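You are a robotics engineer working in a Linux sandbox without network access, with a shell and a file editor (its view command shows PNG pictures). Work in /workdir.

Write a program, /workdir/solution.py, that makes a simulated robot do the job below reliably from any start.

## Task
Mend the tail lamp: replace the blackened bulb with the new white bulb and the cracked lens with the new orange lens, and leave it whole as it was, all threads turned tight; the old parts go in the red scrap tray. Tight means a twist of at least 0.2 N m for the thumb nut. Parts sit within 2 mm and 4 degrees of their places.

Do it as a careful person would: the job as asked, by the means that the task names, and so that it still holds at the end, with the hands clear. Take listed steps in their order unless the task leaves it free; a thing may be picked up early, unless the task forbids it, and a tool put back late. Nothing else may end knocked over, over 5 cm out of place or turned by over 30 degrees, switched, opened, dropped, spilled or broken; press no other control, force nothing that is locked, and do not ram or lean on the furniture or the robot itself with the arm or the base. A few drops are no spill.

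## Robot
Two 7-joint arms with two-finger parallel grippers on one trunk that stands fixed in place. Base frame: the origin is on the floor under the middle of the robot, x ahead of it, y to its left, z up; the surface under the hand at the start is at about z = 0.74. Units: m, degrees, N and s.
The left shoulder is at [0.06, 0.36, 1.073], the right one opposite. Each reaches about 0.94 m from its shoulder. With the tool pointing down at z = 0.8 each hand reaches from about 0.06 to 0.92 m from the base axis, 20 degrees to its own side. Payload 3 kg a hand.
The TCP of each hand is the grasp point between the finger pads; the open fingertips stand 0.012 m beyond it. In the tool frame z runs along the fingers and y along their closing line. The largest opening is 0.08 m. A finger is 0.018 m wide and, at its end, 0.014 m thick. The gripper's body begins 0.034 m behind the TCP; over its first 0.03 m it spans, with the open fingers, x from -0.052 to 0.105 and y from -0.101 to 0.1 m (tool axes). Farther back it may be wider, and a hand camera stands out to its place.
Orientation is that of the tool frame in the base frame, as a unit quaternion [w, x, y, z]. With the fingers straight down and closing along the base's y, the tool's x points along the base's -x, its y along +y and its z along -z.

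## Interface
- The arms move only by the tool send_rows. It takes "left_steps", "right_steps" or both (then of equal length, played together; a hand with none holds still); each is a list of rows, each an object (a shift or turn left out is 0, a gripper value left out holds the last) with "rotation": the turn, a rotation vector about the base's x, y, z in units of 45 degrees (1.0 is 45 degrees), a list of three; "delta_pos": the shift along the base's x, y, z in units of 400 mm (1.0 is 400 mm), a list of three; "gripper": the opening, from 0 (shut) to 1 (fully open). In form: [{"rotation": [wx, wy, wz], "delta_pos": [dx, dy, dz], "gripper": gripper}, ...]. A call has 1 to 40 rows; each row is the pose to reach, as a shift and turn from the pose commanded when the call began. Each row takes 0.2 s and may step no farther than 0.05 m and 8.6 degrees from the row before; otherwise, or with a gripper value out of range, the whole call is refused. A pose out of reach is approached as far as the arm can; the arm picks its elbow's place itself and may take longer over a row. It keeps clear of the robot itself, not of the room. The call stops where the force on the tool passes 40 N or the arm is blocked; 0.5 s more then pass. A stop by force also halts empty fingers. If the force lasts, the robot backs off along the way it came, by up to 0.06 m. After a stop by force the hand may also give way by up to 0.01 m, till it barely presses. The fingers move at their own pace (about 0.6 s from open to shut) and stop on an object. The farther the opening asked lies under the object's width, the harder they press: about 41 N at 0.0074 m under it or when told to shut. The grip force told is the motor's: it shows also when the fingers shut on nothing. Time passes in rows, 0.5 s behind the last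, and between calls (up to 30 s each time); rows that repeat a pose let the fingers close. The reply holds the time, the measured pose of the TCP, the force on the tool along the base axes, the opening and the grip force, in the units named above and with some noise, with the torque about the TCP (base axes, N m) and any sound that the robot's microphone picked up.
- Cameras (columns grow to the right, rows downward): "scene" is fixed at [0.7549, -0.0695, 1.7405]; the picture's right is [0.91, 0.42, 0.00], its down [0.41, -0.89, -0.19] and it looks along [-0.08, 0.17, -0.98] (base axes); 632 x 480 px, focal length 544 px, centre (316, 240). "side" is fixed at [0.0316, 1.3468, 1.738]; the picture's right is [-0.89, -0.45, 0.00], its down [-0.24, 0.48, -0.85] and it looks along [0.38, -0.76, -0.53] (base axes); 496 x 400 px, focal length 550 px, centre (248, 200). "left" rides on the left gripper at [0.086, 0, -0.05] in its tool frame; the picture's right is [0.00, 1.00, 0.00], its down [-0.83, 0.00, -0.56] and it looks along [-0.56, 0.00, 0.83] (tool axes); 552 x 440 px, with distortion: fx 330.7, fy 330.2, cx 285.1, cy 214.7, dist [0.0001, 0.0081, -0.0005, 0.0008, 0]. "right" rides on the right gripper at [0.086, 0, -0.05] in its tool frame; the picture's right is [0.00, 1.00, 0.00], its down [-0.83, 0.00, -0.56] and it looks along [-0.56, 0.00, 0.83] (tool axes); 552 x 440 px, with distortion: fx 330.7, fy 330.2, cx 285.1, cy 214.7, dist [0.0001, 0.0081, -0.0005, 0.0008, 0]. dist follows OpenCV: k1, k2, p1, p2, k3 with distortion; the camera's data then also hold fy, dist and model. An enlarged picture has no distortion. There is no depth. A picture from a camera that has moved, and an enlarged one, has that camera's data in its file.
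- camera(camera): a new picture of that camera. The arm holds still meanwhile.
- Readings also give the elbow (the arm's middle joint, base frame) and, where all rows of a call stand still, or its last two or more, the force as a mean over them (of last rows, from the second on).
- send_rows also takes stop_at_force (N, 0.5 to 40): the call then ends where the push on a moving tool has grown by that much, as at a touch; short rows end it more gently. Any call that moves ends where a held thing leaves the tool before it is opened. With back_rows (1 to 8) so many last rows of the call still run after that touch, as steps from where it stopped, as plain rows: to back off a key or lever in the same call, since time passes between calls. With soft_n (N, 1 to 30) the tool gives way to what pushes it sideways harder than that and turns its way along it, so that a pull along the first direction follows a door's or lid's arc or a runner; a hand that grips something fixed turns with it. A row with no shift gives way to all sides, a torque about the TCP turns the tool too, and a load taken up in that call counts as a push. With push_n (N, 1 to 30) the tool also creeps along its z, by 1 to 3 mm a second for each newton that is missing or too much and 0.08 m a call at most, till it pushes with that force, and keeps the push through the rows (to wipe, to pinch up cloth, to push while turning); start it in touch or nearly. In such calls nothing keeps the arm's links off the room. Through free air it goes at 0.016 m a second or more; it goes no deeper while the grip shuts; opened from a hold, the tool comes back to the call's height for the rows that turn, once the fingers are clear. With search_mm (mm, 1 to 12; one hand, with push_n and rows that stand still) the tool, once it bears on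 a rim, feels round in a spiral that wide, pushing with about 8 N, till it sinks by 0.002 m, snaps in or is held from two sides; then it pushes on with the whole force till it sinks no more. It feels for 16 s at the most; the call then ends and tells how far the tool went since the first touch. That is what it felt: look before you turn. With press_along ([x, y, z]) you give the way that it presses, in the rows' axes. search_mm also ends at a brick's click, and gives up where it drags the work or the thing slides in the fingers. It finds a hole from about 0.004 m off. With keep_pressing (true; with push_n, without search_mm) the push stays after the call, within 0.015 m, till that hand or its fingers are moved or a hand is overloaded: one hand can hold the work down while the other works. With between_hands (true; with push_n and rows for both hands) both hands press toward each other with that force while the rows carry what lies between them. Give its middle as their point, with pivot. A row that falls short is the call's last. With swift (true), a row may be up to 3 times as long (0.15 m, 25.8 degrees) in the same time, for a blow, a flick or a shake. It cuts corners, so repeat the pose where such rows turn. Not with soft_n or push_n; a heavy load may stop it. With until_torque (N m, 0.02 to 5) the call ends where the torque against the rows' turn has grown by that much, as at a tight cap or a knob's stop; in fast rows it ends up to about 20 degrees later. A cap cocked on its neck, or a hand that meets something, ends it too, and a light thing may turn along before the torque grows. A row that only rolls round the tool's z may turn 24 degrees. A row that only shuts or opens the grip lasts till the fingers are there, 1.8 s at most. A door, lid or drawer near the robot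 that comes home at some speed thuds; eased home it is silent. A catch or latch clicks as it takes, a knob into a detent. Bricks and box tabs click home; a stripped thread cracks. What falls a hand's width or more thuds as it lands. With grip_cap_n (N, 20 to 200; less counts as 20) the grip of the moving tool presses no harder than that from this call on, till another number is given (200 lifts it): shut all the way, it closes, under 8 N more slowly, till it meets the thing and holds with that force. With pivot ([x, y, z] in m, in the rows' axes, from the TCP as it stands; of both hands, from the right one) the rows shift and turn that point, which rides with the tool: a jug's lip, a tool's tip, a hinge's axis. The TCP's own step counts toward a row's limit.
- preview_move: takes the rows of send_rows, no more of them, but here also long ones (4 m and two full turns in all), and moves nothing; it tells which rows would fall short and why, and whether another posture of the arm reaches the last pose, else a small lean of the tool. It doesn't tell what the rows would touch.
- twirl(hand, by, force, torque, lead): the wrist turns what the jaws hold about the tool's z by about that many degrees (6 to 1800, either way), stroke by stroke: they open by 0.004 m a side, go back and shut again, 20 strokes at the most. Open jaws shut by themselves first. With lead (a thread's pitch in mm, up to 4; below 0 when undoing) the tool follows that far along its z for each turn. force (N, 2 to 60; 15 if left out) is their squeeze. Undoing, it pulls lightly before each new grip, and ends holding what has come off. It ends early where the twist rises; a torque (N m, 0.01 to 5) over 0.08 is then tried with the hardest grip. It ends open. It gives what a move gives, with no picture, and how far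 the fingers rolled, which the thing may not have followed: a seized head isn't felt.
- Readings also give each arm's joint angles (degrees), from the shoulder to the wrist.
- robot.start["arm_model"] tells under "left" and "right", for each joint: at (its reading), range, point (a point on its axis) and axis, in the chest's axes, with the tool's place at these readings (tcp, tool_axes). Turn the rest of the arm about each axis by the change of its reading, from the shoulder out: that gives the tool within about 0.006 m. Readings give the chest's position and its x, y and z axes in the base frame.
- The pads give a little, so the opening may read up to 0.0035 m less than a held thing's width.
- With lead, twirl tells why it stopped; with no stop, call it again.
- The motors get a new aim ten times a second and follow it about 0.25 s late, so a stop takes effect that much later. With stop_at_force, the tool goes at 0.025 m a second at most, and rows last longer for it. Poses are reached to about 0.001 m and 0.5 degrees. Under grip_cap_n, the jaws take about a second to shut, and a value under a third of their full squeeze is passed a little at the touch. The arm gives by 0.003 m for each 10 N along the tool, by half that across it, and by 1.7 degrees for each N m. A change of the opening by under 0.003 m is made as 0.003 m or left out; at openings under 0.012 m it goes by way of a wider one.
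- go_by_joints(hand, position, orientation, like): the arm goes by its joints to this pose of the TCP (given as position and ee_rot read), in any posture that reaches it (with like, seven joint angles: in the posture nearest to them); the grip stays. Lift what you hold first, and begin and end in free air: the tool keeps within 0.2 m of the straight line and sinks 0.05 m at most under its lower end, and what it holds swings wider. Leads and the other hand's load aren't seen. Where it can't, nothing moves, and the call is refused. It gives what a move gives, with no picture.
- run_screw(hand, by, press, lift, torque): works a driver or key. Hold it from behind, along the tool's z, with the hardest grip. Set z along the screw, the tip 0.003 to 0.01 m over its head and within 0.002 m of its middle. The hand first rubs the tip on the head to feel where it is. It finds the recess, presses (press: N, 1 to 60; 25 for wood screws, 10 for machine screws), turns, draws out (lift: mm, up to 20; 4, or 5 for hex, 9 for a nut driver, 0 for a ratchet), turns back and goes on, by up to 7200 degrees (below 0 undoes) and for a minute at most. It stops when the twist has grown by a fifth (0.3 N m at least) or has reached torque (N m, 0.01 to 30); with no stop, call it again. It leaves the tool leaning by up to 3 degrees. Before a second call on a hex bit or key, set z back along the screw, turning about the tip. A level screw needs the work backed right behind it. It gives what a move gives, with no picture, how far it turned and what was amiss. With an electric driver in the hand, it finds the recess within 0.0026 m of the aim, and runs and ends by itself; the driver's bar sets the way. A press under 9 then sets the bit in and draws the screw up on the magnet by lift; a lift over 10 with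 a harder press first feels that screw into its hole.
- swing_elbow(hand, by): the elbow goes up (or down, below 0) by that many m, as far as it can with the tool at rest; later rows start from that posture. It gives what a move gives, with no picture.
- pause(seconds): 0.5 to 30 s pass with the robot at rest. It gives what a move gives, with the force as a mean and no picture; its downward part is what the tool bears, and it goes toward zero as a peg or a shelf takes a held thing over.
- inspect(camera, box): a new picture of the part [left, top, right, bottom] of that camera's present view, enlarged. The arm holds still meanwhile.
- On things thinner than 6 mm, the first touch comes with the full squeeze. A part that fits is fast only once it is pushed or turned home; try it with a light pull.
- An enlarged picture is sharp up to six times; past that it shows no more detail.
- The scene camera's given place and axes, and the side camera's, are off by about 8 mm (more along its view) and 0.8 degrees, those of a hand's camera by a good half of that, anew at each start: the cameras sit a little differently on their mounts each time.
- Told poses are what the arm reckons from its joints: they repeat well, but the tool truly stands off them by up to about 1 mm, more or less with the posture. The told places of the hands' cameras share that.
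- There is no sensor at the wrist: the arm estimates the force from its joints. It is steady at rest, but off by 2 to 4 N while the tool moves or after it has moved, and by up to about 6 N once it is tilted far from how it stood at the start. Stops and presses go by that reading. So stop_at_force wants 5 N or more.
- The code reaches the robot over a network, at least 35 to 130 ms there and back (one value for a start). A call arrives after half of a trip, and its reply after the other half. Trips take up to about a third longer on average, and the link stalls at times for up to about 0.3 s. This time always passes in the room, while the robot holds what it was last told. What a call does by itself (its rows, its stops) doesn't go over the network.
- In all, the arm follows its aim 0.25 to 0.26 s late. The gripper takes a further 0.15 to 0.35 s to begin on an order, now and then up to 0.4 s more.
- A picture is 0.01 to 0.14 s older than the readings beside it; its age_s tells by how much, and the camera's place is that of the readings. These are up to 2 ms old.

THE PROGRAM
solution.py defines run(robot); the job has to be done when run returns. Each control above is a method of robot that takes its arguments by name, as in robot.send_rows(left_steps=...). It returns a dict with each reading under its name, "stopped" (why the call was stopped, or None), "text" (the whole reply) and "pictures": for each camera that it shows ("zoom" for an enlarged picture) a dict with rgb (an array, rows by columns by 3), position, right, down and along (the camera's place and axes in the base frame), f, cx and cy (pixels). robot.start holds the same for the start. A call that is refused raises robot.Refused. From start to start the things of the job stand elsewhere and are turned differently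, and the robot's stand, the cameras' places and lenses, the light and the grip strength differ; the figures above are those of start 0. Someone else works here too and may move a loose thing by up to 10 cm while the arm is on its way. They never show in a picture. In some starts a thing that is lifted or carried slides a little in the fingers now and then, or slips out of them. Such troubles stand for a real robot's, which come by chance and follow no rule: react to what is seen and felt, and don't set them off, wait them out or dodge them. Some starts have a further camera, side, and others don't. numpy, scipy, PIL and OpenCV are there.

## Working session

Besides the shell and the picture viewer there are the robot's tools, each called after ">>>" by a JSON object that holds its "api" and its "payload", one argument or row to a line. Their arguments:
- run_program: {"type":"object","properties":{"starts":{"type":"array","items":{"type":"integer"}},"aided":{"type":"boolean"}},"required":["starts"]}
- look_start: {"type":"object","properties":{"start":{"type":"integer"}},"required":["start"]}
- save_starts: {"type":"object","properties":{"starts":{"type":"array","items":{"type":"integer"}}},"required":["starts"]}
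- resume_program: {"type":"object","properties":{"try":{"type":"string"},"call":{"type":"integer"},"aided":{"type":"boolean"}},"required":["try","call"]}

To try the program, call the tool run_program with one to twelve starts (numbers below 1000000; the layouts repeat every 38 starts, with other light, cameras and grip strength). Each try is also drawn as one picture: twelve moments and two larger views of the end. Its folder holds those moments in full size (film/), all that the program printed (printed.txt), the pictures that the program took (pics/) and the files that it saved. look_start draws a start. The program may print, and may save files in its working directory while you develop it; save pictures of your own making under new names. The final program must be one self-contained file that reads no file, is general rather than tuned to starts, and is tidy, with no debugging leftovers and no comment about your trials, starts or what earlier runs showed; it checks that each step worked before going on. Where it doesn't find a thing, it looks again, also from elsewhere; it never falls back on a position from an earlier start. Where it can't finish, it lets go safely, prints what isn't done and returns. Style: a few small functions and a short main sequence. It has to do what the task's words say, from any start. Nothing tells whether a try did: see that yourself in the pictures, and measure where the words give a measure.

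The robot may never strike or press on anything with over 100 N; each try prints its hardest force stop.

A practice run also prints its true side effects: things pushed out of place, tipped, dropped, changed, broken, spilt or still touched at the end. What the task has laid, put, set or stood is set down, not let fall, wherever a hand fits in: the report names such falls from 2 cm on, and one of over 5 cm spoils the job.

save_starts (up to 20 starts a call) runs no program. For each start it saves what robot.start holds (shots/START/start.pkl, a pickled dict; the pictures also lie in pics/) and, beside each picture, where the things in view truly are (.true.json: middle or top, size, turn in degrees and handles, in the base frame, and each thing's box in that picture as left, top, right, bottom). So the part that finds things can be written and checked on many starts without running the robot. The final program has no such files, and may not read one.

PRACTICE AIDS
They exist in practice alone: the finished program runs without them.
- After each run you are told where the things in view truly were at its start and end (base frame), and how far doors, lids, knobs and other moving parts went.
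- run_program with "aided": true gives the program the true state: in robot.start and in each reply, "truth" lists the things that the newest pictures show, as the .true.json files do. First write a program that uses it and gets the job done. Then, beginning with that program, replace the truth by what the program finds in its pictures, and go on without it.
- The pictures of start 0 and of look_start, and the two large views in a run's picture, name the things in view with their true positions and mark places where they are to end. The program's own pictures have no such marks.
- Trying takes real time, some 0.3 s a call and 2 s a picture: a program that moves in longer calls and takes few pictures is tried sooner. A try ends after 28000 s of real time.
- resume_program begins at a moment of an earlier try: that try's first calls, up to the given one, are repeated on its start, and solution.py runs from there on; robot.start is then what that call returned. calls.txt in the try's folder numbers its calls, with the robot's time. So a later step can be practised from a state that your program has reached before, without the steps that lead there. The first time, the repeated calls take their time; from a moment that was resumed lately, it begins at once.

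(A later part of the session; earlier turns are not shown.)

```bash
cd /workdir && cat dev/p4.py
```

```text
# ---------------------------------------------------------------- the bench

SURVEY = {"left": [(0.58, 0.45, -20), (0.68, 0.33, -10), (0.56, 0.12, -22)],
          "right": [(0.62, -0.08, -10), (0.58, -0.35, -20)]}
LOW = 0.045
TIP_FROM = 25.0


def hold_at(part, hold):
    """The TCP's place and the tool's tilt for a hold on a fallen part; upright, it goes down to the lower edge."""
    if not hold.upright:
        return placed([hold.along, 0, part.grip + hold.rise], part.pose), np.r_[part.pose[4:], 0]
    sides = placed(grid([hold.along], [-part.width / 2, part.width / 2], [0.0]), part.pose)
    return at(sides.mean(0), sides[:, 2].min() + part.grip), np.zeros(3)


def ranked(yaws, lean, costs):
    """Stances with their costs, the first yaw being the best."""
    return {(yaw, lean): costs + 0.01 * rank for rank, yaw in enumerate(yaws)}


class Bench:
    """What is known of the things on the table, and how the hands find, take and lay them."""

    def __init__(self, robot):
        readings = dict(robot.start)
        self.hands = self.left, self.right = Hand(robot, "left", readings), Hand(robot, "right", readings)
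        self.left.other, self.right.other = self.right, self.left
        self.room, self.reserved, self.rounds, self.tried = Room(), False, 0, []
        self.lamp = self.lamp_home = self.work_place = self.sought = None
        self.tray = Part("scrap tray", [TRAY])
        self.nuts = [Part("thumb nut", NUTS, 0.0242, 0.0145, (x, 0, BEZEL_TOP), "lamp") for x in (-STUD, STUD)]
        self.bezel = Part("bezel", [BEZEL], 0.0565, 0.0138, (0, 0, FACE), "lamp")
        self.old_lens = Part("cracked lens", OLD_LENS, 0.0438, 0.025, (SOCKET, 0, LENS_SEAT), "lamp")
        self.new_lens = Part("new lens", NEW_LENS, 0.0438, 0.025, (SOCKET, 0, LENS_SEAT))
        self.old_bulb = Part("blackened bulb", bulb_shapes("dark", 0.66), 0.024, 0.006, (SOCKET, 0, 0.037), "lamp")
        self.new_bulb = Part("new bulb", bulb_shapes("pale", 0.52), 0.024, 0.006, (SOCKET, 0, 0.037))
        self.parts = [*self.nuts, self.bezel, self.old_lens, self.new_lens, self.old_bulb, self.new_bulb]
        self.lenses, self.bulbs = (self.old_lens, self.new_lens), (self.old_bulb, self.new_bulb)
        self.old_parts = (self.old_lens, self.old_bulb)

    def nearer_hand(self, point):
        return self.right if apart(point, self.right.shoulder) < apart(point, self.left.shoulder) + 0.05 else self.left

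    def user(self, part):
        return self.nearer_hand(self.tray.pose) if part in self.old_parts else self.left

    def on_lamp(self, x, y=0.0, z=0.0):
        return placed(np.array([x, y, z]), self.lamp)

    def seat_of(self, part):
        return pose_at(self.on_lamp(*part.seat), self.lamp[3])

    def lamp_solids(self):
        """The lamp as it should look now, its round parts first."""
        closed = self.bezel.place == "lamp"
        dome = [(0.023, BEZEL_TOP) if closed else (0.022, FACE)] + [(r, z + LENS_SEAT) for r, z in LENS_DOME]
        lenses = [0, -SOCKET] + [SOCKET] * any(lens.place == "lamp" for lens in self.lenses)
        solids = [(lathe(dome, x), 3) for x in lenses]
        for nut in self.nuts:
            stud = lathe([(0.0028, BEZEL_TOP if closed else FACE), (0.0028, 0.052)], nut.seat[0])
            solids.append((NUT_HEAD + nut.seat if nut.place == "lamp" else stud, 3))
        if closed:
            solids.append((BEZEL.solids[0][0] + FACE * UP, 1))
        else:
            solids += [(ring(0.0268, FACE, x), 1) for x in LENSES]
            if len(lenses) == 2 and any(bulb.place == "lamp" for bulb in self.bulbs):
                solids.append((GLOBE + self.new_bulb.seat, 3))
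        return solids + [(slab(0.248, 0.064, 0.01, FACE), 0)]

    def heights(self, *ignored):
        """The height of everything on the table but the ignored things, grown by a margin."""
        room = self.room
        things = [(part, part.outline(), part.shape.points[:, 2].max() + part.shape.rest)
                  for part in [self.tray, *self.parts] if part.pose is not None and part.place in ("table", "tray")]
        things += [] if self.lamp is None else [("lamp", placed(LAMP_FOOT, self.lamp), LENS_TOP)]
        known = np.any([room.under(points, 0.012) for _, points, _ in things], 0) if things else np.False_
        heights = np.maximum(LOW * (~room.bare & ~known & (room.inland > 0.005)), room.leaflet(known))
        for thing, points, height in things:
            if thing not in ignored:
                heights[room.under(points)] = max(height, 0.02)
                if thing is self.tray:
                    heights[room.under(placed(frame(0.14, 0.1, 0), thing.pose))] = 0.0
        return ndimage.maximum_filter(heights, 3)

    def relief(self):
        """The heights of the lamp's face, lenses and studs."""
        return np.max([self.room.under(placed(points, self.lamp), 0.008) * points[:, 2].max()
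                       for points, _ in self.lamp_solids()], 0)

    # ------------------------------------------------------------ getting about

    def travel(self, hand, point, yaw, lean=0.0, opening=None):
        """Goes to a pose or just above it, rising only as far as what lies on the way demands."""
        hand.other.retire()
        if hand.askew > 70 and hand.load is None:
            hand.retire()
        points = np.vstack([hand_points(max(hand.opening, opening or 0)), *hand.load_solids(1.0)])
        heights = np.maximum(ndimage.maximum_filter(self.heights(), 5), LOW - 0.008)
        way = hand.way(point, yaw, lean, 0.03)
        lifts = [self.room.depths(heights, attitude(*row[3:]).apply(points) + row[:3]).max() + 0.011 for row in way]
        high = way + np.outer(ndimage.maximum_filter1d(np.maximum(lifts, 0), 3), [0, 0, 1, 0, 0])
        hand.follow(subdivided(np.vstack([way[0], high]), 0.045), opening)

    def cramp(self, hand, tcps, stance, points, heights):
        """How ill a stance suits each of these places: by misses, reach, what it would hit and what is near."""
        body = tcps[:, None] + attitude(*stance).apply(points)
        misses = sum(abs(wrap(stance[0] - yaw)) < 25 for yaw in hand.missed)
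        return (0.3 * (misses + hand.strain(tcps, *stance)) + 20 * self.room.overlap(heights, body)
                + 0.15 * np.tanh(4 * self.room.overlap(ndimage.maximum_filter(heights, 9), body)))

    def plan(self, hand, spots, stances, opening, heights):
        """Of these spots and stances, with their costs, the pair that is in reach and leaves the hand most room."""
        points = np.vstack([hand_points(opening), *(solid[::3] for solid in hand.load_solids(1.0))])
        choices = [(spots + hand.over_spot(attitude(*stance)), stance, cost) for stance, cost in stances.items()]
        totals = np.array([cost + self.cramp(hand, tcps, stance, points, heights) for tcps, stance, cost in choices])
        if not (totals < 4).any():
            raise Trouble(f"the {hand.name} hand finds no room or doesn't reach")
        choice, spot = np.unravel_index(totals.argmin(), totals.shape)
        return choices[choice][0][spot], *choices[choice][1]

    # ------------------------------------------------------------ looking

    def look(self, hand):
        view = View(hand, hand.picture())
        self.room.note([view])
        return view

    def look_round(self):
        """Pictures of the whole table, each time from other places."""
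        views, aside = [], 0.05 * bool(self.rounds) * unit(137 * self.rounds)
        self.rounds += 1
        for hand in self.hands:
            for x, y, lean in SURVEY[hand.name]:
                self.travel(hand, aside + [x, y, 1.12], 0.0, lean, 0.08)
                views.append(self.look(hand))
        return views

    def look_down(self, hand, point, yaw, height=0.92):
        self.travel(hand, hand.within_reach(at(point[:3] - 0.055 * unit(yaw), height)), yaw, opening=0.08)
        return self.look(hand)

    def find_lamp(self, views, near=None):
        """Takes the lamp's pose from the picture that it matches best."""
        roughs = [(view, find([view], LAMP, near, 0.16)) for view in views]
        fits = [fit([view], self.lamp_solids(), rough, [0.008, 0.008, 0, 4, 0, 0])
                for view, rough in roughs if rough is not None]
        pose, _, matched = max(fits, key=lambda result: result[2], default=(None, None, 0.0))
        if matched < 0.42:
            raise Trouble("the lamp isn't to be seen")
        self.lamp = pose

    def track(self, view):
        """Refines the lamp's pose; tells whether it was where it had been."""
        pose, _, matched = fit([view], self.lamp_solids(), self.lamp, [0.003, 0.003, 0, 1.5, 0, 0])
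        found = matched > (0.45 if in_place(pose, self.lamp, 0.0015, 0.7) else 0.55)
        if found:
            self.lamp = pose
        return found

    def see_lamp(self, hand):
        for wide in (False, True, True):
            view = self.look_down(hand, self.lamp, hand.along(self.lamp))
            if self.track(view):
                return view
            try:
                self.find_lamp(*((self.look_round(), None) if wide else ([view], self.lamp)))
            except Trouble:
                continue
        raise Trouble("the lamp doesn't look as it should")

    def calibrate(self, hand, others):
        """Finds how the hand's camera truly sits, from four sides of the lamp."""
        point = hand.within_reach(at(self.lamp, 0.92), 0.74)
        point[0] = min(point[0], 0.74)
        views = []
        for angle in (80, 0, -82, -164):
            self.travel(hand, point, hand.bearing(point) + angle * hand.side, opening=0.08)
            views.append(View(hand, hand.picture()))
        sightings = [pose for view in views if (pose := find([view], LAMP, self.lamp, 0.04)) is not None]
        pose = pose_at(np.mean(sightings or [self.lamp], 0), self.lamp[3])
        solids, mount_slack = self.lamp_solids(), [0.004] * 3 + [0.5] * 3
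        pose, hand.mount, _ = fit(views, solids[:5], pose, [0.008, 0.008, 0, 3, 0, 0], mount_slack,
                                  (24, 20, 16, 12, 8, 5, 3))
        pose, hand.mount, matched = fit(views + [view for view in others if view.hand is hand], solids, pose,
                                        [0.005, 0.005, 0, 3, 0, 0], mount_slack)
        if matched < 0.65:
            hand.mount = np.zeros(6)
            raise Trouble(f"the {hand.name} camera's pictures don't agree")
        self.lamp = pose
        return views

    def vacancy(self, views, part):
        """Tells of spots whether the part could be seen there: not on another part, nor behind the lamp."""
        room, solids = self.room, [(placed(points, self.lamp), layer) for points, layer in self.lamp_solids()]
        taken = np.all([np.any([room.under(np.vstack([points, view.cast(points, TABLE + part.grip)]), 0.003 * layer)
                                for points, layer in solids], 0) for view in views], 0)
        for other in set(self.parts) - {part, self.bezel} if part is not self.bezel else ():
            if other.place == "table" and other.pose is not None:
                taken |= room.under(other.outline(), 0.005 * (other not in self.lenses))
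        return lambda spots: ~taken[room.index(spots)]

    def measure(self, views, part, near=None, radius=0.13):
        """Looks for the part on the table, and notes its pose if it is there."""
        best, pose, shape, free = 0.0, None, None, self.vacancy(views, part)
        for candidate in part.shapes:
            rough = find(views, candidate, near, radius, free=free)
            if rough is not None:
                fine, matched = best_fit(views, candidate, rough)
                if matched > max(best + 0.03, candidate.sure) and free(fine):
                    best, pose, shape = matched, fine, candidate
        if pose is None:
            return False
        if shape.period == 180 and part.pose is not None:
            pose[3] = either_way(pose[3], part.pose[3])
        part.pose, part.shape, part.place = pose, shape, "table"
        return True

    def look_near(self, hand, part):
        """Looks for a part round the place where it was last; returns the picture that shows it, or None."""
        for angle in (0, -80 * hand.side):
            view = self.look_down(hand, part.pose, hand.bearing(part.pose) + angle, 0.95)
            if self.measure([view], part, part.pose, 0.02) or self.measure([view], part, part.pose, 0.2):
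                return view
        return None

    def locate(self, hand, part):
        """Finds a part on the table: near its last place, or else from all over and then from close by."""
        if part.pose is not None and (view := self.look_near(hand, part)):
            return view
        before = part.place, part.pose, part.shape
        for far_view in self.look_round():
            if self.measure([far_view], part) and (view := self.look_near(self.nearer_hand(part.pose), part)):
                return view
        part.place, part.pose, part.shape = before
        raise Trouble(f"the {part.name} isn't to be seen")

    def in_tray(self, part):
        """Looks into the tray for a part, and notes where it lies there."""
        view, (colour, marks) = self.locate(self.nearer_hand(self.tray.pose), self.tray), part.shape.round_marks[0]
        inside = grid(0.003 * np.arange(-22, 23), 0.003 * np.arange(-15, 16), [TRAY_FLOOR + min(part.shape.rest, 0.02)])
        spots = placed(inside, self.tray.pose)
        shares = share([view], colour, spots[:, None] + marks)
        if shares.max() > 0.38:
            part.place, part.pose = "tray", pose_at(spots[shares > 0.9 * shares.max()].mean(0))
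        return shares.max() > 0.38

    def perches(self, part):
        """The places near a fallen part's last one where it may lie on the lamp: on its face, or capping a lens."""
        filled = [other.seat[0] for other in (*self.nuts, *self.lenses) if other.place == "lamp"]
        face = grid(0.008 * np.arange(-15, 16), 0.008 * np.arange(-3, 4), part.seat[2] + 0.01 * np.arange(3))
        caps = grid(LENSES[:2] if part in self.lenses else [], [0.0], [LENS_TOP - 0.008])
        spots = placed(np.vstack([away_from(face, [(x, 0) for x in (*LENSES[:2], *filled)], 0.024), caps]), self.lamp)
        return spots[apart(spots.T, part.pose) < 0.11]

    def search_lamp(self, part):
        """Looks from two sides for a round part that has fallen on the lamp; returns its match, pose and shape."""
        hand, shape, lowest, spots = self.left, part.shapes[0], self.seat_of(part)[2], self.perches(part)
        (colour, marks), best = shape.round_marks[0], (0.0, None, shape)
        if not len(spots):
            return best
        views = [self.look_down(hand, spots.mean(0), hand.along(self.lamp) + angle, 0.9) for angle in (-50, 50)]
        for spot in spots[share(views, colour, spots[:, None] + marks) > 0.4]:
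            pose, _, matched = fit(views, shape.solids, pose_at(spot, self.lamp[3]), [0.004, 0.004, 0.004, 0, 3, 3])
            score = matched * share(views, colour, placed(marks, pose)) * (pose[2] > lowest - 0.005)
< truncated lines 268-307 >
...    if part.place == "lamp":
            if not self.track(view):
                self.see_lamp(hand)
            part.pose = self.seat_of(part)
        elif not (self.measure([view], part, before, 0.015) or self.measure([view], part, before)):
            self.locate(hand, part)
            return False
        return part.shape is shape and in_place(part.pose, before, 0.006, 12 if shape.period else 360)

    # ------------------------------------------------------------ taking and laying

    def grips(self, hand, part):
        """The stances in which a part may be gripped, with their costs; what has tipped over isn't gripped askew."""
        outward, directed = hand.bearing(part.pose) + 180, part.shape.period
        if part.place in ("lamp", "astray"):
            widest = 0 if part.place == "lamp" else 30 if part in self.bulbs else 90
            angles = range(-widest, widest + 1, 15)
            return {(hand.along(part.pose) + angle, 0.0): 0.001 * abs(angle) for angle in angles}
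        if part is self.bezel:
            as_before = part.pose[3] + hand.along(self.lamp) - self.lamp[3]
            return {(as_before, 0.0): 0.0, (as_before + 180, 0.0): 0.6}
        ahead = part.pose[3] if directed else hand.along(self.lamp)
        stances = {(ahead + angle, TIP_FROM): -0.4 for angle in range(0, 1 if directed else 360, 30) if part.lying}
        for angle in range(-180, 180, 10):
            askew, aside = abs(wrap(2 * angle)) / 2, wrap(ahead + angle - outward) * hand.side
            unsafe = 30 < askew < 80 if part in self.bulbs else askew > 15
            cost = 0.002 * askew + 2 * unsafe if directed else 0.0006 * abs(angle)
            for lean in (0, 15, 26, 36, 45, 54) if -25 < aside < 65 else (0,):
                stances[ahead + angle, -lean] = cost + 0.1 * (lean > 0) + 0.004 * lean
        return stances

    def reach_for(self, hand, part, stances=None, above=0.0):
        """Brings the open fingers round a part, following it if it has been moved; returns the stance."""
        if part.place == "lamp":
            part.pose = self.seat_of(part)
        opening, self.sought = min(0.078, part.width + 0.018), part
        for close_look in (True, True, True, False):
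            heights = self.heights(part, "lamp" if part.place in ("lamp", "astray") else None)
            if part.place == "astray":
                heights = np.maximum(heights, self.relief())
            spots, choices = part.pose[None, :3] + (part.grip + above) * UP, stances or self.grips(hand, part)
            point, yaw, lean = self.plan(hand, spots, choices, opening, heights)
            if part.lying and part in self.bulbs and abs(np.sin(np.radians(yaw - part.pose[3]))) > 0.6:
                opening = 0.075
                point, yaw, lean = self.plan(hand, spots, choices, opening, heights)
            self.travel(hand, point + 0.05 * UP, yaw, lean * (lean != TIP_FROM), opening)
            turned = yaw - part.pose[3]
            if (not close_look or self.observe(hand, part)) and apart(hand.pos, point) < 0.01:
                point = part.pose[:3] + (part.grip + above) * UP
                yaw = part.pose[3] + turned if part.shape.period else yaw
                self.lower(hand, point, yaw, lean, part.name)
                return yaw, lean
        raise Trouble(f"the hand doesn't get over the {part.name}")

    @staticmethod
    def lower(hand, point, yaw, lean, name):
        hand.missed.append(yaw)
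        hand.settle(at(point, hand.pos[2]), yaw, lean)
        if hand.go(point + 0.002 * UP, yaw, lean, step=0.01, stop_at_force=8):
            raise Trouble(f"the hand met something on its way to the {name}")
        if np.linalg.norm(hand.pos - point) > 0.006:
            raise Trouble(f"the hand doesn't reach the {name}")
        hand.go(point, yaw, lean)
        hand.missed.clear()

    def pick(self, hand, part):
        stance, place = self.reach_for(hand, part), part.place
        spare = 0.022 if part in self.bulbs else 0.01 if part.lying else 0.003
        hand.take(part, stance, 200 if part is self.bezel else 28, spare)
        start = hand.pos
        if place != "table" and (hand.shift(0.02 * UP, 0.004, stop_at_force=12)["stopped"] or hand.push < -8.5):
            hand.shift(start - hand.pos, 0.004)
            hand.load, part.place = None, place
            raise Trouble(f"the {part.name} doesn't come off")
        if place == "table":
            self.room.bare |= self.room.under(part.outline(), 0.012)
        hand.shift(0.025 * UP)

    def set_down(self, hand, spots, stances, heights):
        part = hand.load
        point, yaw, lean = self.plan(hand, spots, stances, min(0.08, hand.opening + 0.016), heights)
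        self.travel(hand, point + 0.02 * UP, yaw, lean)
        touched = hand.go(point + 0.008 * UP, yaw, lean, step=0.01, stop_at_force=6)
        if not touched and not hand.stands_at(point + 0.008 * UP, yaw, lean):
            hand.missed.append(yaw)
            raise Trouble(f"the hand doesn't reach the place for the {part.name}")
        if hand.feel_for(point[2], 0.004, 0.012) > 0.014:
            self.room.bare &= ~self.room.under(point[None], 0.04)
            raise Trouble(f"something is in the way of the {part.name}")
        part.pose = pose_at(at(hand.pos + hand.rot.apply(hand.hang), spots[0, 2] + part.shape.rest),
                            part.pose[3] + yaw - hand.load_stance[0])
        part.place = "table"
        hand.missed.clear()
        hand.let_go()
        hand.back_off()

    def park(self, hand):
        """Lays the load on a free spot near by; what has tipped over is stood up, or else laid so that it can be."""
        part, (held_yaw, lean) = hand.load, hand.load_stance
        heights = np.maximum(self.heights(), LOW * self.reserved)
        spots, costs = self.free_spots(hand, heights, part.lying or part is self.new_bulb)
        if self.user(part) is not hand:
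            costs += 3 * np.maximum(apart(spots.T, hand.other.shoulder) - 0.64, 0)
        yaws = (held_yaw if lean else hand.along(self.lamp)) + np.array([0, 25, -25, 50, -50, 80])
        stances, tipping = ranked(yaws, lean, costs), part.lying and lean == TIP_FROM
        if tipping:
            stances = {(yaw, TIP_FROM - min(part.shape.tilt, 80)):
                       costs + 0.0004 * abs(yaw) + 0.015 * np.maximum(abs(hand.twist(spots, yaw)) - 105, 0)
                       for yaw in hand.side * np.arange(-15, -200, -30)}
        elif part.lying:
            stances = {(held_yaw + angle, lean): costs + 0.0006 * abs(angle) + self.cramp(
                hand, spots + 0.015 * UP, (part.pose[3] + angle, TIP_FROM), hand_points(0.06), heights)
                for angle in range(-180, 180, 30)}
        elif part is self.bezel:
            heights = np.maximum(heights, 0.02 * (self.room.inland < 0.01))
            if hand.load_width < part.width:
                stances = {(yaw + 90, 0.0): costs + self.cramp(hand, spots + part.grip * UP, (yaw, 0.0),
                                                               hand_points(0.075), heights) for yaw in yaws}
        self.set_down(hand, spots, stances, heights)
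        if tipping:
            part.shape, part.pose[2] = part.shapes[0], TABLE + part.shapes[0].rest

    def free_spots(self, hand, heights, rolls):
        """Bare spots in easy reach, and their costs; what may roll wants more room round it and to the table's edge."""
        room = self.room
        reach = np.linalg.norm((room.cells - hand.shoulder)[..., :2], axis=2)
        costs = (0.5 * np.linalg.norm((room.cells - hand.pos)[..., :2], axis=2) + np.maximum(reach - 0.64, 0)
                 + 3 * np.maximum(0.11 * rolls - room.CELL * ndimage.distance_transform_edt(heights == 0), 0)
                 + 4 * np.maximum(0.08 + 0.05 * rolls - room.inland, 0))
        inside = (ndimage.minimum_filter(room.bare, 11) & (reach > 0.36) & (reach < 0.73))[::3, ::3]
        return room.cells[::3, ::3][inside], costs[::3, ::3][inside]

    def hand_over(self, part):
        """What lies too far off for the hand that needs it is laid nearer by the other hand."""
        hand = self.user(part)
        if part.place == "table" and apart(part.pose, hand.shoulder) > max(0.72, apart(part.pose, hand.other.shoulder)):
            self.pick(hand.other, part)
            self.park(hand.other)

    def fetch(self, part):
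        """Takes a part upright in the left hand; what lies far off or tipped over is first set down well."""
        self.hand_over(part)
        for _ in range(5):
            try:
                self.pick(self.left, part)
            except Trouble:
                if part is self.bezel and part.place == "table":
                    part.lose(part.pose)
                raise
            if not part.lying and self.left.load_stance[1] == 0:
                return
            self.park(self.left)
        raise Trouble(f"the {part.name} can't be taken upright")

    def offer(self, part, entry):
        """Lowers a part toward its seat till it touches; returns where the TCP stands once it is seated."""
        hand = self.left
        self.see_lamp(hand)
        self.fetch(part)
        yaw = hand.along(self.lamp)
        aside = 0.08 * (part is self.bezel) * unit(yaw - 90)
        self.travel(hand, self.on_lamp(*part.seat) + aside - attitude(yaw).apply(hand.hang) + 0.03 * UP, yaw)
        picture, lamp = hand.picture(), self.lamp
        skew = hand.check_hold(picture)
        if not self.track(View(hand, picture)):
            raise Trouble("the lamp has been moved")
        if aside.any() and in_place(self.lamp, lamp, 0.004, 2):
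            self.lamp = lamp
        yaw = hand.along(self.lamp) - skew
        point = self.on_lamp(*part.seat) - attitude(yaw).apply(hand.hang)
        self.travel(hand, point + 0.03 * UP, yaw)
        hand.settle(at(point, hand.pos[2]), yaw)
        if not hand.go(point + (entry + 0.005) * UP, yaw, step=0.01, stop_at_force=6):
            hand.settle(point + (entry + 0.005) * UP, yaw)
            hand.touch_down(entry + 0.009)
        return point

    def feel_in(self, part, entry):
        """Offers a round part, and feels for its way in if it bears on a rim; returns how far over its seat it is."""
        hand, point = self.left, self.offer(part, entry)
        if hand.pos[2] - point[2] > entry - 0.0035:
            hand.send([(np.zeros(3), np.zeros(3), None)] * 3, push_n=8, search_mm=4)
        return hand.pos[2] - point[2]

    def release(self, part):
        part.place, part.shape = "lamp", part.shapes[0]
        self.left.let_go()
        self.left.back_off()

    def feel_seated(self, part):
        """Touches the top of a part in the lamp, to be sure that it is there and all the way down."""
        hand, seat = self.left, self.seat_of(part)
        top = at(seat, placed(part.shape.points, seat)[:, 2].max() + FINGERTIP)
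        hand.grip(0.0, grip_cap_n=20)
        hand.settle(at(top, hand.pos[2]), hand.along(self.lamp))
        hand.go(top + 0.016 * UP, hand.along(self.lamp))
        over = hand.feel_for(top[2], 0.0022)
        hand.shift(0.03 * UP)
        if over < -0.005:
            part.lose(seat)
        if not -0.005 < over < 0.0022:
            raise Trouble(f"the {part.name} doesn't sit in its place")

    def free_hands(self):
        """A load is laid down, anything else is let go."""
        for hand in reversed(self.hands):
            if hand.load is None:
                hand.let_go()
            if hand.pos[2] < 0.87:
                hand.back_off()
        for hand in self.hands:
            if hand.load:
                self.park(hand)

    def best_hold(self, hand, part):
        """The hold on a fallen part that leaves the hand most room and has been tried least."""
        heights, costs = np.maximum(self.heights(part, "lamp"), self.relief()), {}
        for hold in part.shape.holds:
            (point, tilt), yaw = hold_at(part, hold), part.pose[3] + hold.angle
            points = (attitude(yaw).inv() * turn(0, tilt) * attitude(yaw)).apply(hand_points(hold.opening))
            costs[hold] = (abs(hold.along) + hold.upright * (0.06 + (np.hypot(*part.pose[4:]) > 25))
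                           + self.cramp(hand, point[None], (yaw, 0.0), points, heights)[0])
        self.tried.append(min(costs, key=lambda hold: np.tanh(costs[hold]) + 0.7 * self.tried.count(hold)))
        return self.tried[-1]

    def pick_askew(self, hand, part):
        """Takes a fallen part as it lies, and turns it level as it rises."""
        hold = self.best_hold(hand, part)
        (point, tilt), yaw = hold_at(part, hold), part.pose[3] + hold.angle
        over = point + turn(0, tilt).apply(0.05 * UP)
        self.travel(hand, over, yaw, opening=hold.opening)
        hand.settle(over, yaw)
        hand.shift(over - hand.pos, spin=tilt)
        if hand.shift(point - hand.pos, 0.01, stop_at_force=8)["stopped"] and hand.pos[2] > point[2] + 0.003:
            raise Trouble(f"the hand met something on its way to the {part.name}")
        hand.clasp(part.name, hold.width, 200)
        for rise, spin in ((part.outline()[:, 2].max() - point[2] + 0.01, -tilt), (0.025, np.zeros(3))):
            if hand.shift(rise * UP, 0.003, spin=spin, stop_at_force=12)["stopped"]:
                raise Trouble(f"the {part.name} doesn't come off")
        part.pose = pose_at(placed([-hold.along, 0, -part.grip - hold.rise], pose_at(hand.pos, part.pose[3])),
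                            part.pose[3])
        hand.carry(part, (yaw, 0.0), hold.width)
        self.tried.clear()

    def lay_aside(self, part):
        hand = self.left if apart(part.pose, self.left.shoulder) < 0.78 else self.right
        (self.pick_askew if part.place == "astray" and part.shape.holds else self.pick)(hand, part)
        self.park(hand)

    def retrieve(self, part):
        """Looks for a fallen part on the lamp, in the tray and on the table; what lies badly is laid well."""
        part.lose(part.pose)
        search, least, sure = (self.search_askew, 0.62, 0.62) if part is self.bezel else (self.search_lamp, 0.36, 0.45)
        score, pose, shape = search(part)
        if score < sure:
            if part in self.old_parts and apart(part.pose, self.tray.pose) < 0.15 and self.in_tray(part):
                return
            with suppress(Trouble):
                self.locate(self.nearer_hand(part.pose), part)
                return
        if score < least:
            raise Trouble(f"the {part.name} has fallen and isn't to be seen")
        part.place, part.pose, part.shape = "astray", pose, shape
        on_its_stud = part in self.nuts and apart(pose, self.seat_of(part)) < 0.005
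        if not on_its_stud and part not in self.old_parts:
            self.lay_aside(part)

    def recover(self):
        self.free_hands()
        for part in self.parts:
            if part.place in ("lost", "astray"):
                self.retrieve(part)
```

```bash
cd /workdir && cat dev/p5.py
```

```text
# ---------------------------------------------------------------- the steps

STROKE, STROKE_LEAD, THREAD = 80.0, 0.00022, 0.006
LAMP_GRIP = 0.0315


def survey(bench):
    views = bench.look_round()
    bench.find_lamp(views)
    for hand in reversed(bench.hands):
        views += bench.calibrate(hand, views)
    bench.room.note(views, afresh=True)
    for hand, part in ((bench.right, bench.tray), (bench.left, bench.new_lens), (bench.left, bench.new_bulb)):
        if not any(bench.measure([view for view in views if view.hand is own], part) for own in (hand, hand.other)):
            bench.locate(hand, part)


def best_slide(bench, heights, drawback):
    """The pose to which the lamp is best slid: by a short, free way, and with the least drawback there."""
    room, lamp = bench.room, bench.lamp
    heights = np.maximum(heights, LOW * (room.inland < 0.01)) * ~room.under(placed(LAMP_FOOT, lamp), 0.008)
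    roomy, shifts = ndimage.maximum_filter(heights, 7), grid(0.015 * np.arange(-18, 9), 0.015 * np.arange(-16, 17), [0])
    best, goal = 3.0, None
    for yaw in [lamp[3], *range(-114, -65, 8)]:
        turned, centres = wrap(yaw - lamp[3]), lamp[:3] + shifts
        moved = np.linalg.norm(shifts, axis=1) + 0.001 * abs(turned)
        costs = moved + 0.03 * (moved > 0) + drawback(centres, yaw)
        for stage in np.linspace(0.125, 1, 8):
            foot = lamp[:3] + stage * shifts[:, None] + turn(lamp[3] + stage * turned).apply(LAMP_FOOT)
            costs += 20 * room.overlap(heights, foot)
        costs += 0.3 * room.overlap(roomy, foot) * (moved > 0)
        if costs.min() < best:
            best, goal = costs.min(), pose_at(centres[costs.argmin()], yaw)
    if goal is None:
        raise Trouble("there is no room to work on the lamp")
    return goal


def work_pose(bench):
    """The nearest pose of the lamp at which both hands can work on it, once loose parts are out of its way."""
    heights = bench.heights("lamp", *bench.parts)
    to_leaflet = ndimage.distance_transform_edt(heights < 0.06) * bench.room.CELL

    def drawback(centres, yaw):
        costs = 0.5 * bench.right.strain(centres + SOCKET * unit(yaw) + 0.05 * UP, yaw + 180)
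        for nuts in (centres + x * unit(yaw) + 0.05 * UP for x in (-STUD, STUD)):
            costs += bench.left.strain(nuts, yaw) + 10 * np.maximum(0.135 - to_leaflet[bench.room.index(nuts)], 0)
        return costs + 2 * (abs(wrap(yaw + 90)) > 27)

    return best_slide(bench, heights, drawback)


def slide_lamp(bench, goal):
    """Takes the lamp by its sides and slides it over the table."""
    hand, offsets = bench.left, np.array([0.0, -0.03, 0.03, -0.06, 0.06, -0.085])
    bench.lamp_home = bench.lamp.copy() if bench.lamp_home is None else bench.lamp_home
    bench.see_lamp(hand)
    yaw, grips = hand.along(bench.lamp), grid(offsets, [0.0], [LAMP_GRIP])
    end_yaw, heights = yaw + wrap(goal[3] - bench.lamp[3]), bench.heights("lamp")
    at_end = placed(grips, goal)[:, None] + attitude(end_yaw).apply(hand_points(0.08))
    costs = abs(offsets) + 0.3 * hand.strain(placed(grips, goal), end_yaw) + 10 * bench.room.overlap(heights, at_end)
    point, _, _ = bench.plan(hand, placed(grips, bench.lamp), {(yaw, 0.0): costs}, 0.08, heights)
    grip = turn(-bench.lamp[3]).apply(point - bench.lamp[:3])
    bench.travel(hand, point + 0.06 * UP, yaw, opening=0.08)
    if not bench.track(bench.look(hand)):
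        raise Trouble("the lamp has been moved")
    bench.lower(hand, placed(grip, bench.lamp), hand.along(bench.lamp), 0.0, "lamp")
    hand.clasp("lamp", 0.064, 200, 0.005)
    hand.go(placed(grip, goal), end_yaw, step=0.005, stop_at_force=18)
    lamp_yaw = goal[3] + hand.stance[0] - end_yaw
    bench.lamp = pose_at(at(hand.pos - turn(lamp_yaw).apply(grip), TABLE), lamp_yaw)
    hand.let_go()
    hand.back_off(0.06)
    bench.see_lamp(hand)
    if not in_place(bench.lamp, goal):
        raise Trouble("the lamp didn't slide all the way")


def swept(bench, goal, margin):
    return bench.room.under(np.vstack([placed(LAMP_FOOT, pose) for pose in (bench.lamp, goal)]), margin)


def draw_lamp_near(bench):
    goal = work_pose(bench)
    if not in_place(bench.lamp, goal):
        bench.reserved = swept(bench, goal, 0.025)
        for part in bench.parts:
            if part.place == "table" and bench.reserved[bench.room.index(part.outline())].any():
                bench.lay_aside(part)
        slide_lamp(bench, goal)
    bench.reserved, bench.work_place = False, bench.lamp.copy()


def make_room(bench, part, gap):
    """Slides the lamp aside from a part that lies within this gap of it, and lays the part farther off."""
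    def gaps(centres, yaw):
        offsets = turn(-yaw).apply(part.outline()[::4]) - turn(-yaw).apply(centres)[:, None]
        return (abs(offsets) - LAMP_FOOT.max(0))[..., :2].max(2).min(1)

    def drawback(centres, yaw):
        return 10 * np.maximum(gap + 0.03 - gaps(centres, yaw), 0) + bench.left.strain(centres + LAMP_GRIP * UP, yaw)

    if part is not None and part.place == "table" and gaps(bench.lamp[None, :3], bench.lamp[3]) < gap:
        goal = best_slide(bench, bench.heights("lamp"), drawback)
        bench.reserved = swept(bench, goal, 0.045)
        slide_lamp(bench, goal)
        bench.lay_aside(part)
        draw_lamp_near(bench)


def strokes(hand, count, way, shut=0.021):
    """Turns a nut by short strokes, which keep the fingers off the lens beside it; way 1 undoes it."""
    rows = []
    for done in range(count):
        before, after = (way * STROKE_LEAD * k * UP for k in (done, done + 1))
        turns = [way * angle * UP for angle in np.linspace(0, STROKE, 5)]
        rows += [(before, turns[0], shut)] + [(after, spin, shut) for spin in turns[1:]]
        rows += [(after, spin, 0.032) for spin in reversed(turns)]
    hand.send(rows, grip_cap_n=200)


def uncatch(hand, point, yaw):
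    """A nut that has caught on the very start of its thread comes off only after a turn in."""
    hand.settle(point, yaw + STROKE / 2)
    strokes(hand, 4, -1)
    hand.settle(point - 4 * STROKE_LEAD * UP, yaw - STROKE / 2)
    for _ in range(2):
        strokes(hand, 4, 1)


def unscrew(bench, nut):
    hand, place = bench.left, nut.place
    if place not in ("lamp", "astray"):
        return
    bench.see_lamp(hand)
    yaw, _ = bench.reach_for(hand, nut, {(hand.along(bench.lamp), 0.0): 0.0})
    nut.pose[2] = TABLE + BEZEL_TOP + THREAD
    point = nut.pose[:3] + nut.grip * UP
    hand.grip(0.032)
    if place == "lamp":
        hand.settle(point - THREAD * UP, yaw - STROKE / 2)
        for shut in [0.017] + [0.021] * 7:
            strokes(hand, 4, 1, shut)
    for again in range(6):
        if again or place == "astray":
            uncatch(hand, point, yaw)
        hand.settle(point, yaw)
        hand.take(nut, (yaw, 0.0))
        if hand.lifts_freely(0.004, 0.02):
            return bench.park(hand)
        nut.place, hand.load = place, None
        hand.go(point, yaw)
        hand.grip(0.032)
    raise Trouble("the thumb nut doesn't come off")


def take_off_bezel(bench):
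    if bench.bezel.place == "lamp":
        bench.see_lamp(bench.left)
        bench.pick(bench.left, bench.bezel)
        bench.park(bench.left)


def scrap(bench, part):
    tray, hand = bench.tray, bench.user(part)
    if part.place == "tray":
        return
    bench.locate(hand, tray)
    if part.place == "lamp":
        bench.see_lamp(hand)
    bench.hand_over(part)
    bench.pick(hand, part)
    offsets = grid(np.linspace(-0.045, 0.045, 13), np.linspace(-0.024, 0.024, 7), [TRAY_FLOOR])
    costs = abs(abs(offsets[:, 0]) - 0.035)
    stances = {(hand.bearing(tray.pose), lean): costs + 0.03 + 0.001 * lean for lean in (10, 18)}
    stances.update(ranked(tray.pose[3] + np.array([0, 180, 90, -90]), hand.load_stance[1], costs))
    bench.set_down(hand, placed(offsets, tray.pose), stances, bench.heights())
    if not bench.in_tray(part):
        part.lose(part.pose)
        raise Trouble(f"the {part.name} isn't in the tray")


def loosen_bulb(bench):
    """The left hand pulls the old bulb out of its catch while the right hand holds the lamp down."""
    left, right, bulb = bench.left, bench.right, bench.old_bulb
    if left.askew > 30:
        left.retire()
    view = bench.see_lamp(left)
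    if share([view], "dark", placed(disc(0.009, 0.0) + bulb.seat, bench.lamp)) < 0.2:
        raise Trouble("the bulb under the cracked lens isn't the blackened one")
    yaw, lean = bench.reach_for(left, bulb, {(bench.lamp[3], 22.0): 0.0}, above=0.002)
    left.clasp(bulb.name, bulb.width, 35)
    start = left.pos
    right.go(bench.on_lamp(0.14, 0, 0.17), yaw + 180, 22, opening=0.0, grip_cap_n=30)
    right.go(bench.on_lamp(0.003, 0, LENS_TOP + 0.026), yaw + 180, 22, step=0.02, stop_at_force=10)
    if abs(right.feel_for(TABLE + LENS_TOP + 0.0145, 0.004)) > 0.004:
        raise Trouble("the right hand doesn't rest on the lamp")
    right.press(24, 0.003)
    before = left.push
    for _ in range(8):
        heard = left.shift(0.002 * UP, hold=1).get("heard")
        free = bool(heard) or (left.pos[2] > start[2] + 0.005 and left.push > before - 4)
        if free:
            break
    left.go(start + 0.003 * free * UP, yaw, lean)
    left.let_go()
    right.shift(0.025 * UP, 0.008)
    right.go(bench.on_lamp(0.14, 0, 0.17), yaw + 180, 22)
    left.back_off()
    if not free:
        raise Trouble("the blackened bulb doesn't come out")


def fit_bulb(bench):
    hand, bulb = bench.left, bench.new_bulb
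    hand.heard = ""
    point, yaw = bench.offer(bulb, 0.016), hand.along(bench.lamp)
    for k in range(9):
        if hand.pos[2] > point[2] + 0.009:
            hand.go(at(hand.pos, point[2] + 0.02), yaw)
            hand.settle(point + (0.0014 + 0.00012 * k) * unit(yaw + 180 + 137 * k) + 0.02 * UP, yaw)
            hand.touch_down(0.024)
    if hand.pos[2] > point[2] + 0.009:
        raise Trouble("the new bulb doesn't find its socket")
    hand.shift(hand.press(32, 0.0015) * 0.0004 * UP)
    if "snap" not in hand.heard:
        raise Trouble("the new bulb doesn't snap home")
    bench.release(bulb)


def fit_lens(bench):
    if bench.feel_in(bench.new_lens, 0.006) > 0.0025:
        raise Trouble("the new lens doesn't go into its seat")
    bench.release(bench.new_lens)
    bench.feel_seated(bench.new_lens)


def fit_bezel(bench):
    hand, point = bench.left, bench.offer(bench.bezel, 0.024)
    for _ in range(3):
        if hand.pos[2] > point[2] + 0.0025:
            hand.wriggle(hand.along(bench.lamp))
            hand.touch_down(hand.pos[2] - point[2] + 0.004)
    if hand.pos[2] > point[2] + 0.0025:
        raise Trouble("the bezel doesn't go down over the studs")
    bench.release(bench.bezel)


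def tighten(hand, point, yaw):
    """One slow stroke with the hardest grip; tells whether the twist rose at once."""
    hand.settle(point, yaw + STROKE / 2)
    hand.clasp("thumb nut", 0.0242, 200)
    rows = [(np.zeros(3), -angle * UP, None) for angle in np.linspace(5, STROKE, 16)]
    stopped = hand.send(rows, until_torque=0.36)["stopped"]
    turned = wrap(yaw + STROKE / 2 - hand.stance[0])
    hand.grip(0.032)
    return "torque" in (stopped or "") and turned < 30


def screw_on(bench, nut):
    hand = bench.left
    unscrew(bench, nut)
    if bench.feel_in(nut, 0.014) > THREAD + 0.003:
        raise Trouble("the thumb nut doesn't find its stud")
    nut.place, hand.load = "lamp", None
    point, yaw = at(hand.pos, TABLE + BEZEL_TOP + nut.grip), hand.along(bench.lamp)
    hand.grip(0.032)
    hand.settle(point + THREAD * UP, yaw + STROKE / 2)
    for _ in range(6):
        strokes(hand, 4, -1)
    tight = any(tighten(hand, point, yaw) and tighten(hand, point, yaw) for _ in range(16))
    hand.settle(point, yaw)
    hand.back_off()
    bench.feel_seated(nut)
    if not tight:
        raise Trouble("the thumb nut doesn't get tight")


def put_lamp_back(bench):
    bench.work_place, home = None, bench.lamp_home
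    if home is not None and not (swept(bench, home, 0.0) & bench.room.under(bench.tray.outline())).any():
        slide_lamp(bench, home)


def clear_hands(bench):
    bench.free_hands()
    for hand in bench.hands:
        hand.retire()


def attempt(bench, task, step, *arguments):
    """Does a step, starting it afresh after trouble; tells whether it got done."""
    for again in range(7):
        try:
            if step is not clear_hands:
                if again:
                    bench.recover()
                    make_room(bench, bench.sought, 0.012 * again)
                if bench.work_place is not None and not in_place(bench.lamp, bench.work_place, 0.03, 12):
                    draw_lamp_near(bench)
            step(bench, *arguments)
            return True
        except Exception as trouble:
            print(f"Trying to {task}: {trouble}")
    return False


def run(robot):
    bench = Bench(robot)
    steps = [("find the things", survey),
             ("bring the lamp within reach", draw_lamp_near),
             *(("undo a thumb nut", unscrew, nut) for nut in bench.nuts),
             ("take off the bezel", take_off_bezel),
             ("scrap the cracked lens", scrap, bench.old_lens),
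             ("loosen the blackened bulb", loosen_bulb),
             ("scrap the blackened bulb", scrap, bench.old_bulb),
             ("fit the new bulb", fit_bulb),
             ("fit the new lens", fit_lens),
             ("put the bezel back", fit_bezel),
             *(("screw a thumb nut tight", screw_on, nut) for nut in bench.nuts),
             ("put the lamp back", put_lamp_back)]
    while steps and attempt(bench, *steps[0]):
        steps.pop(0)
    attempt(bench, "clear the hands", clear_hands)
    print("Not done: " + "; ".join(step[0] for step in steps) if steps else "The tail lamp is mended.")
```

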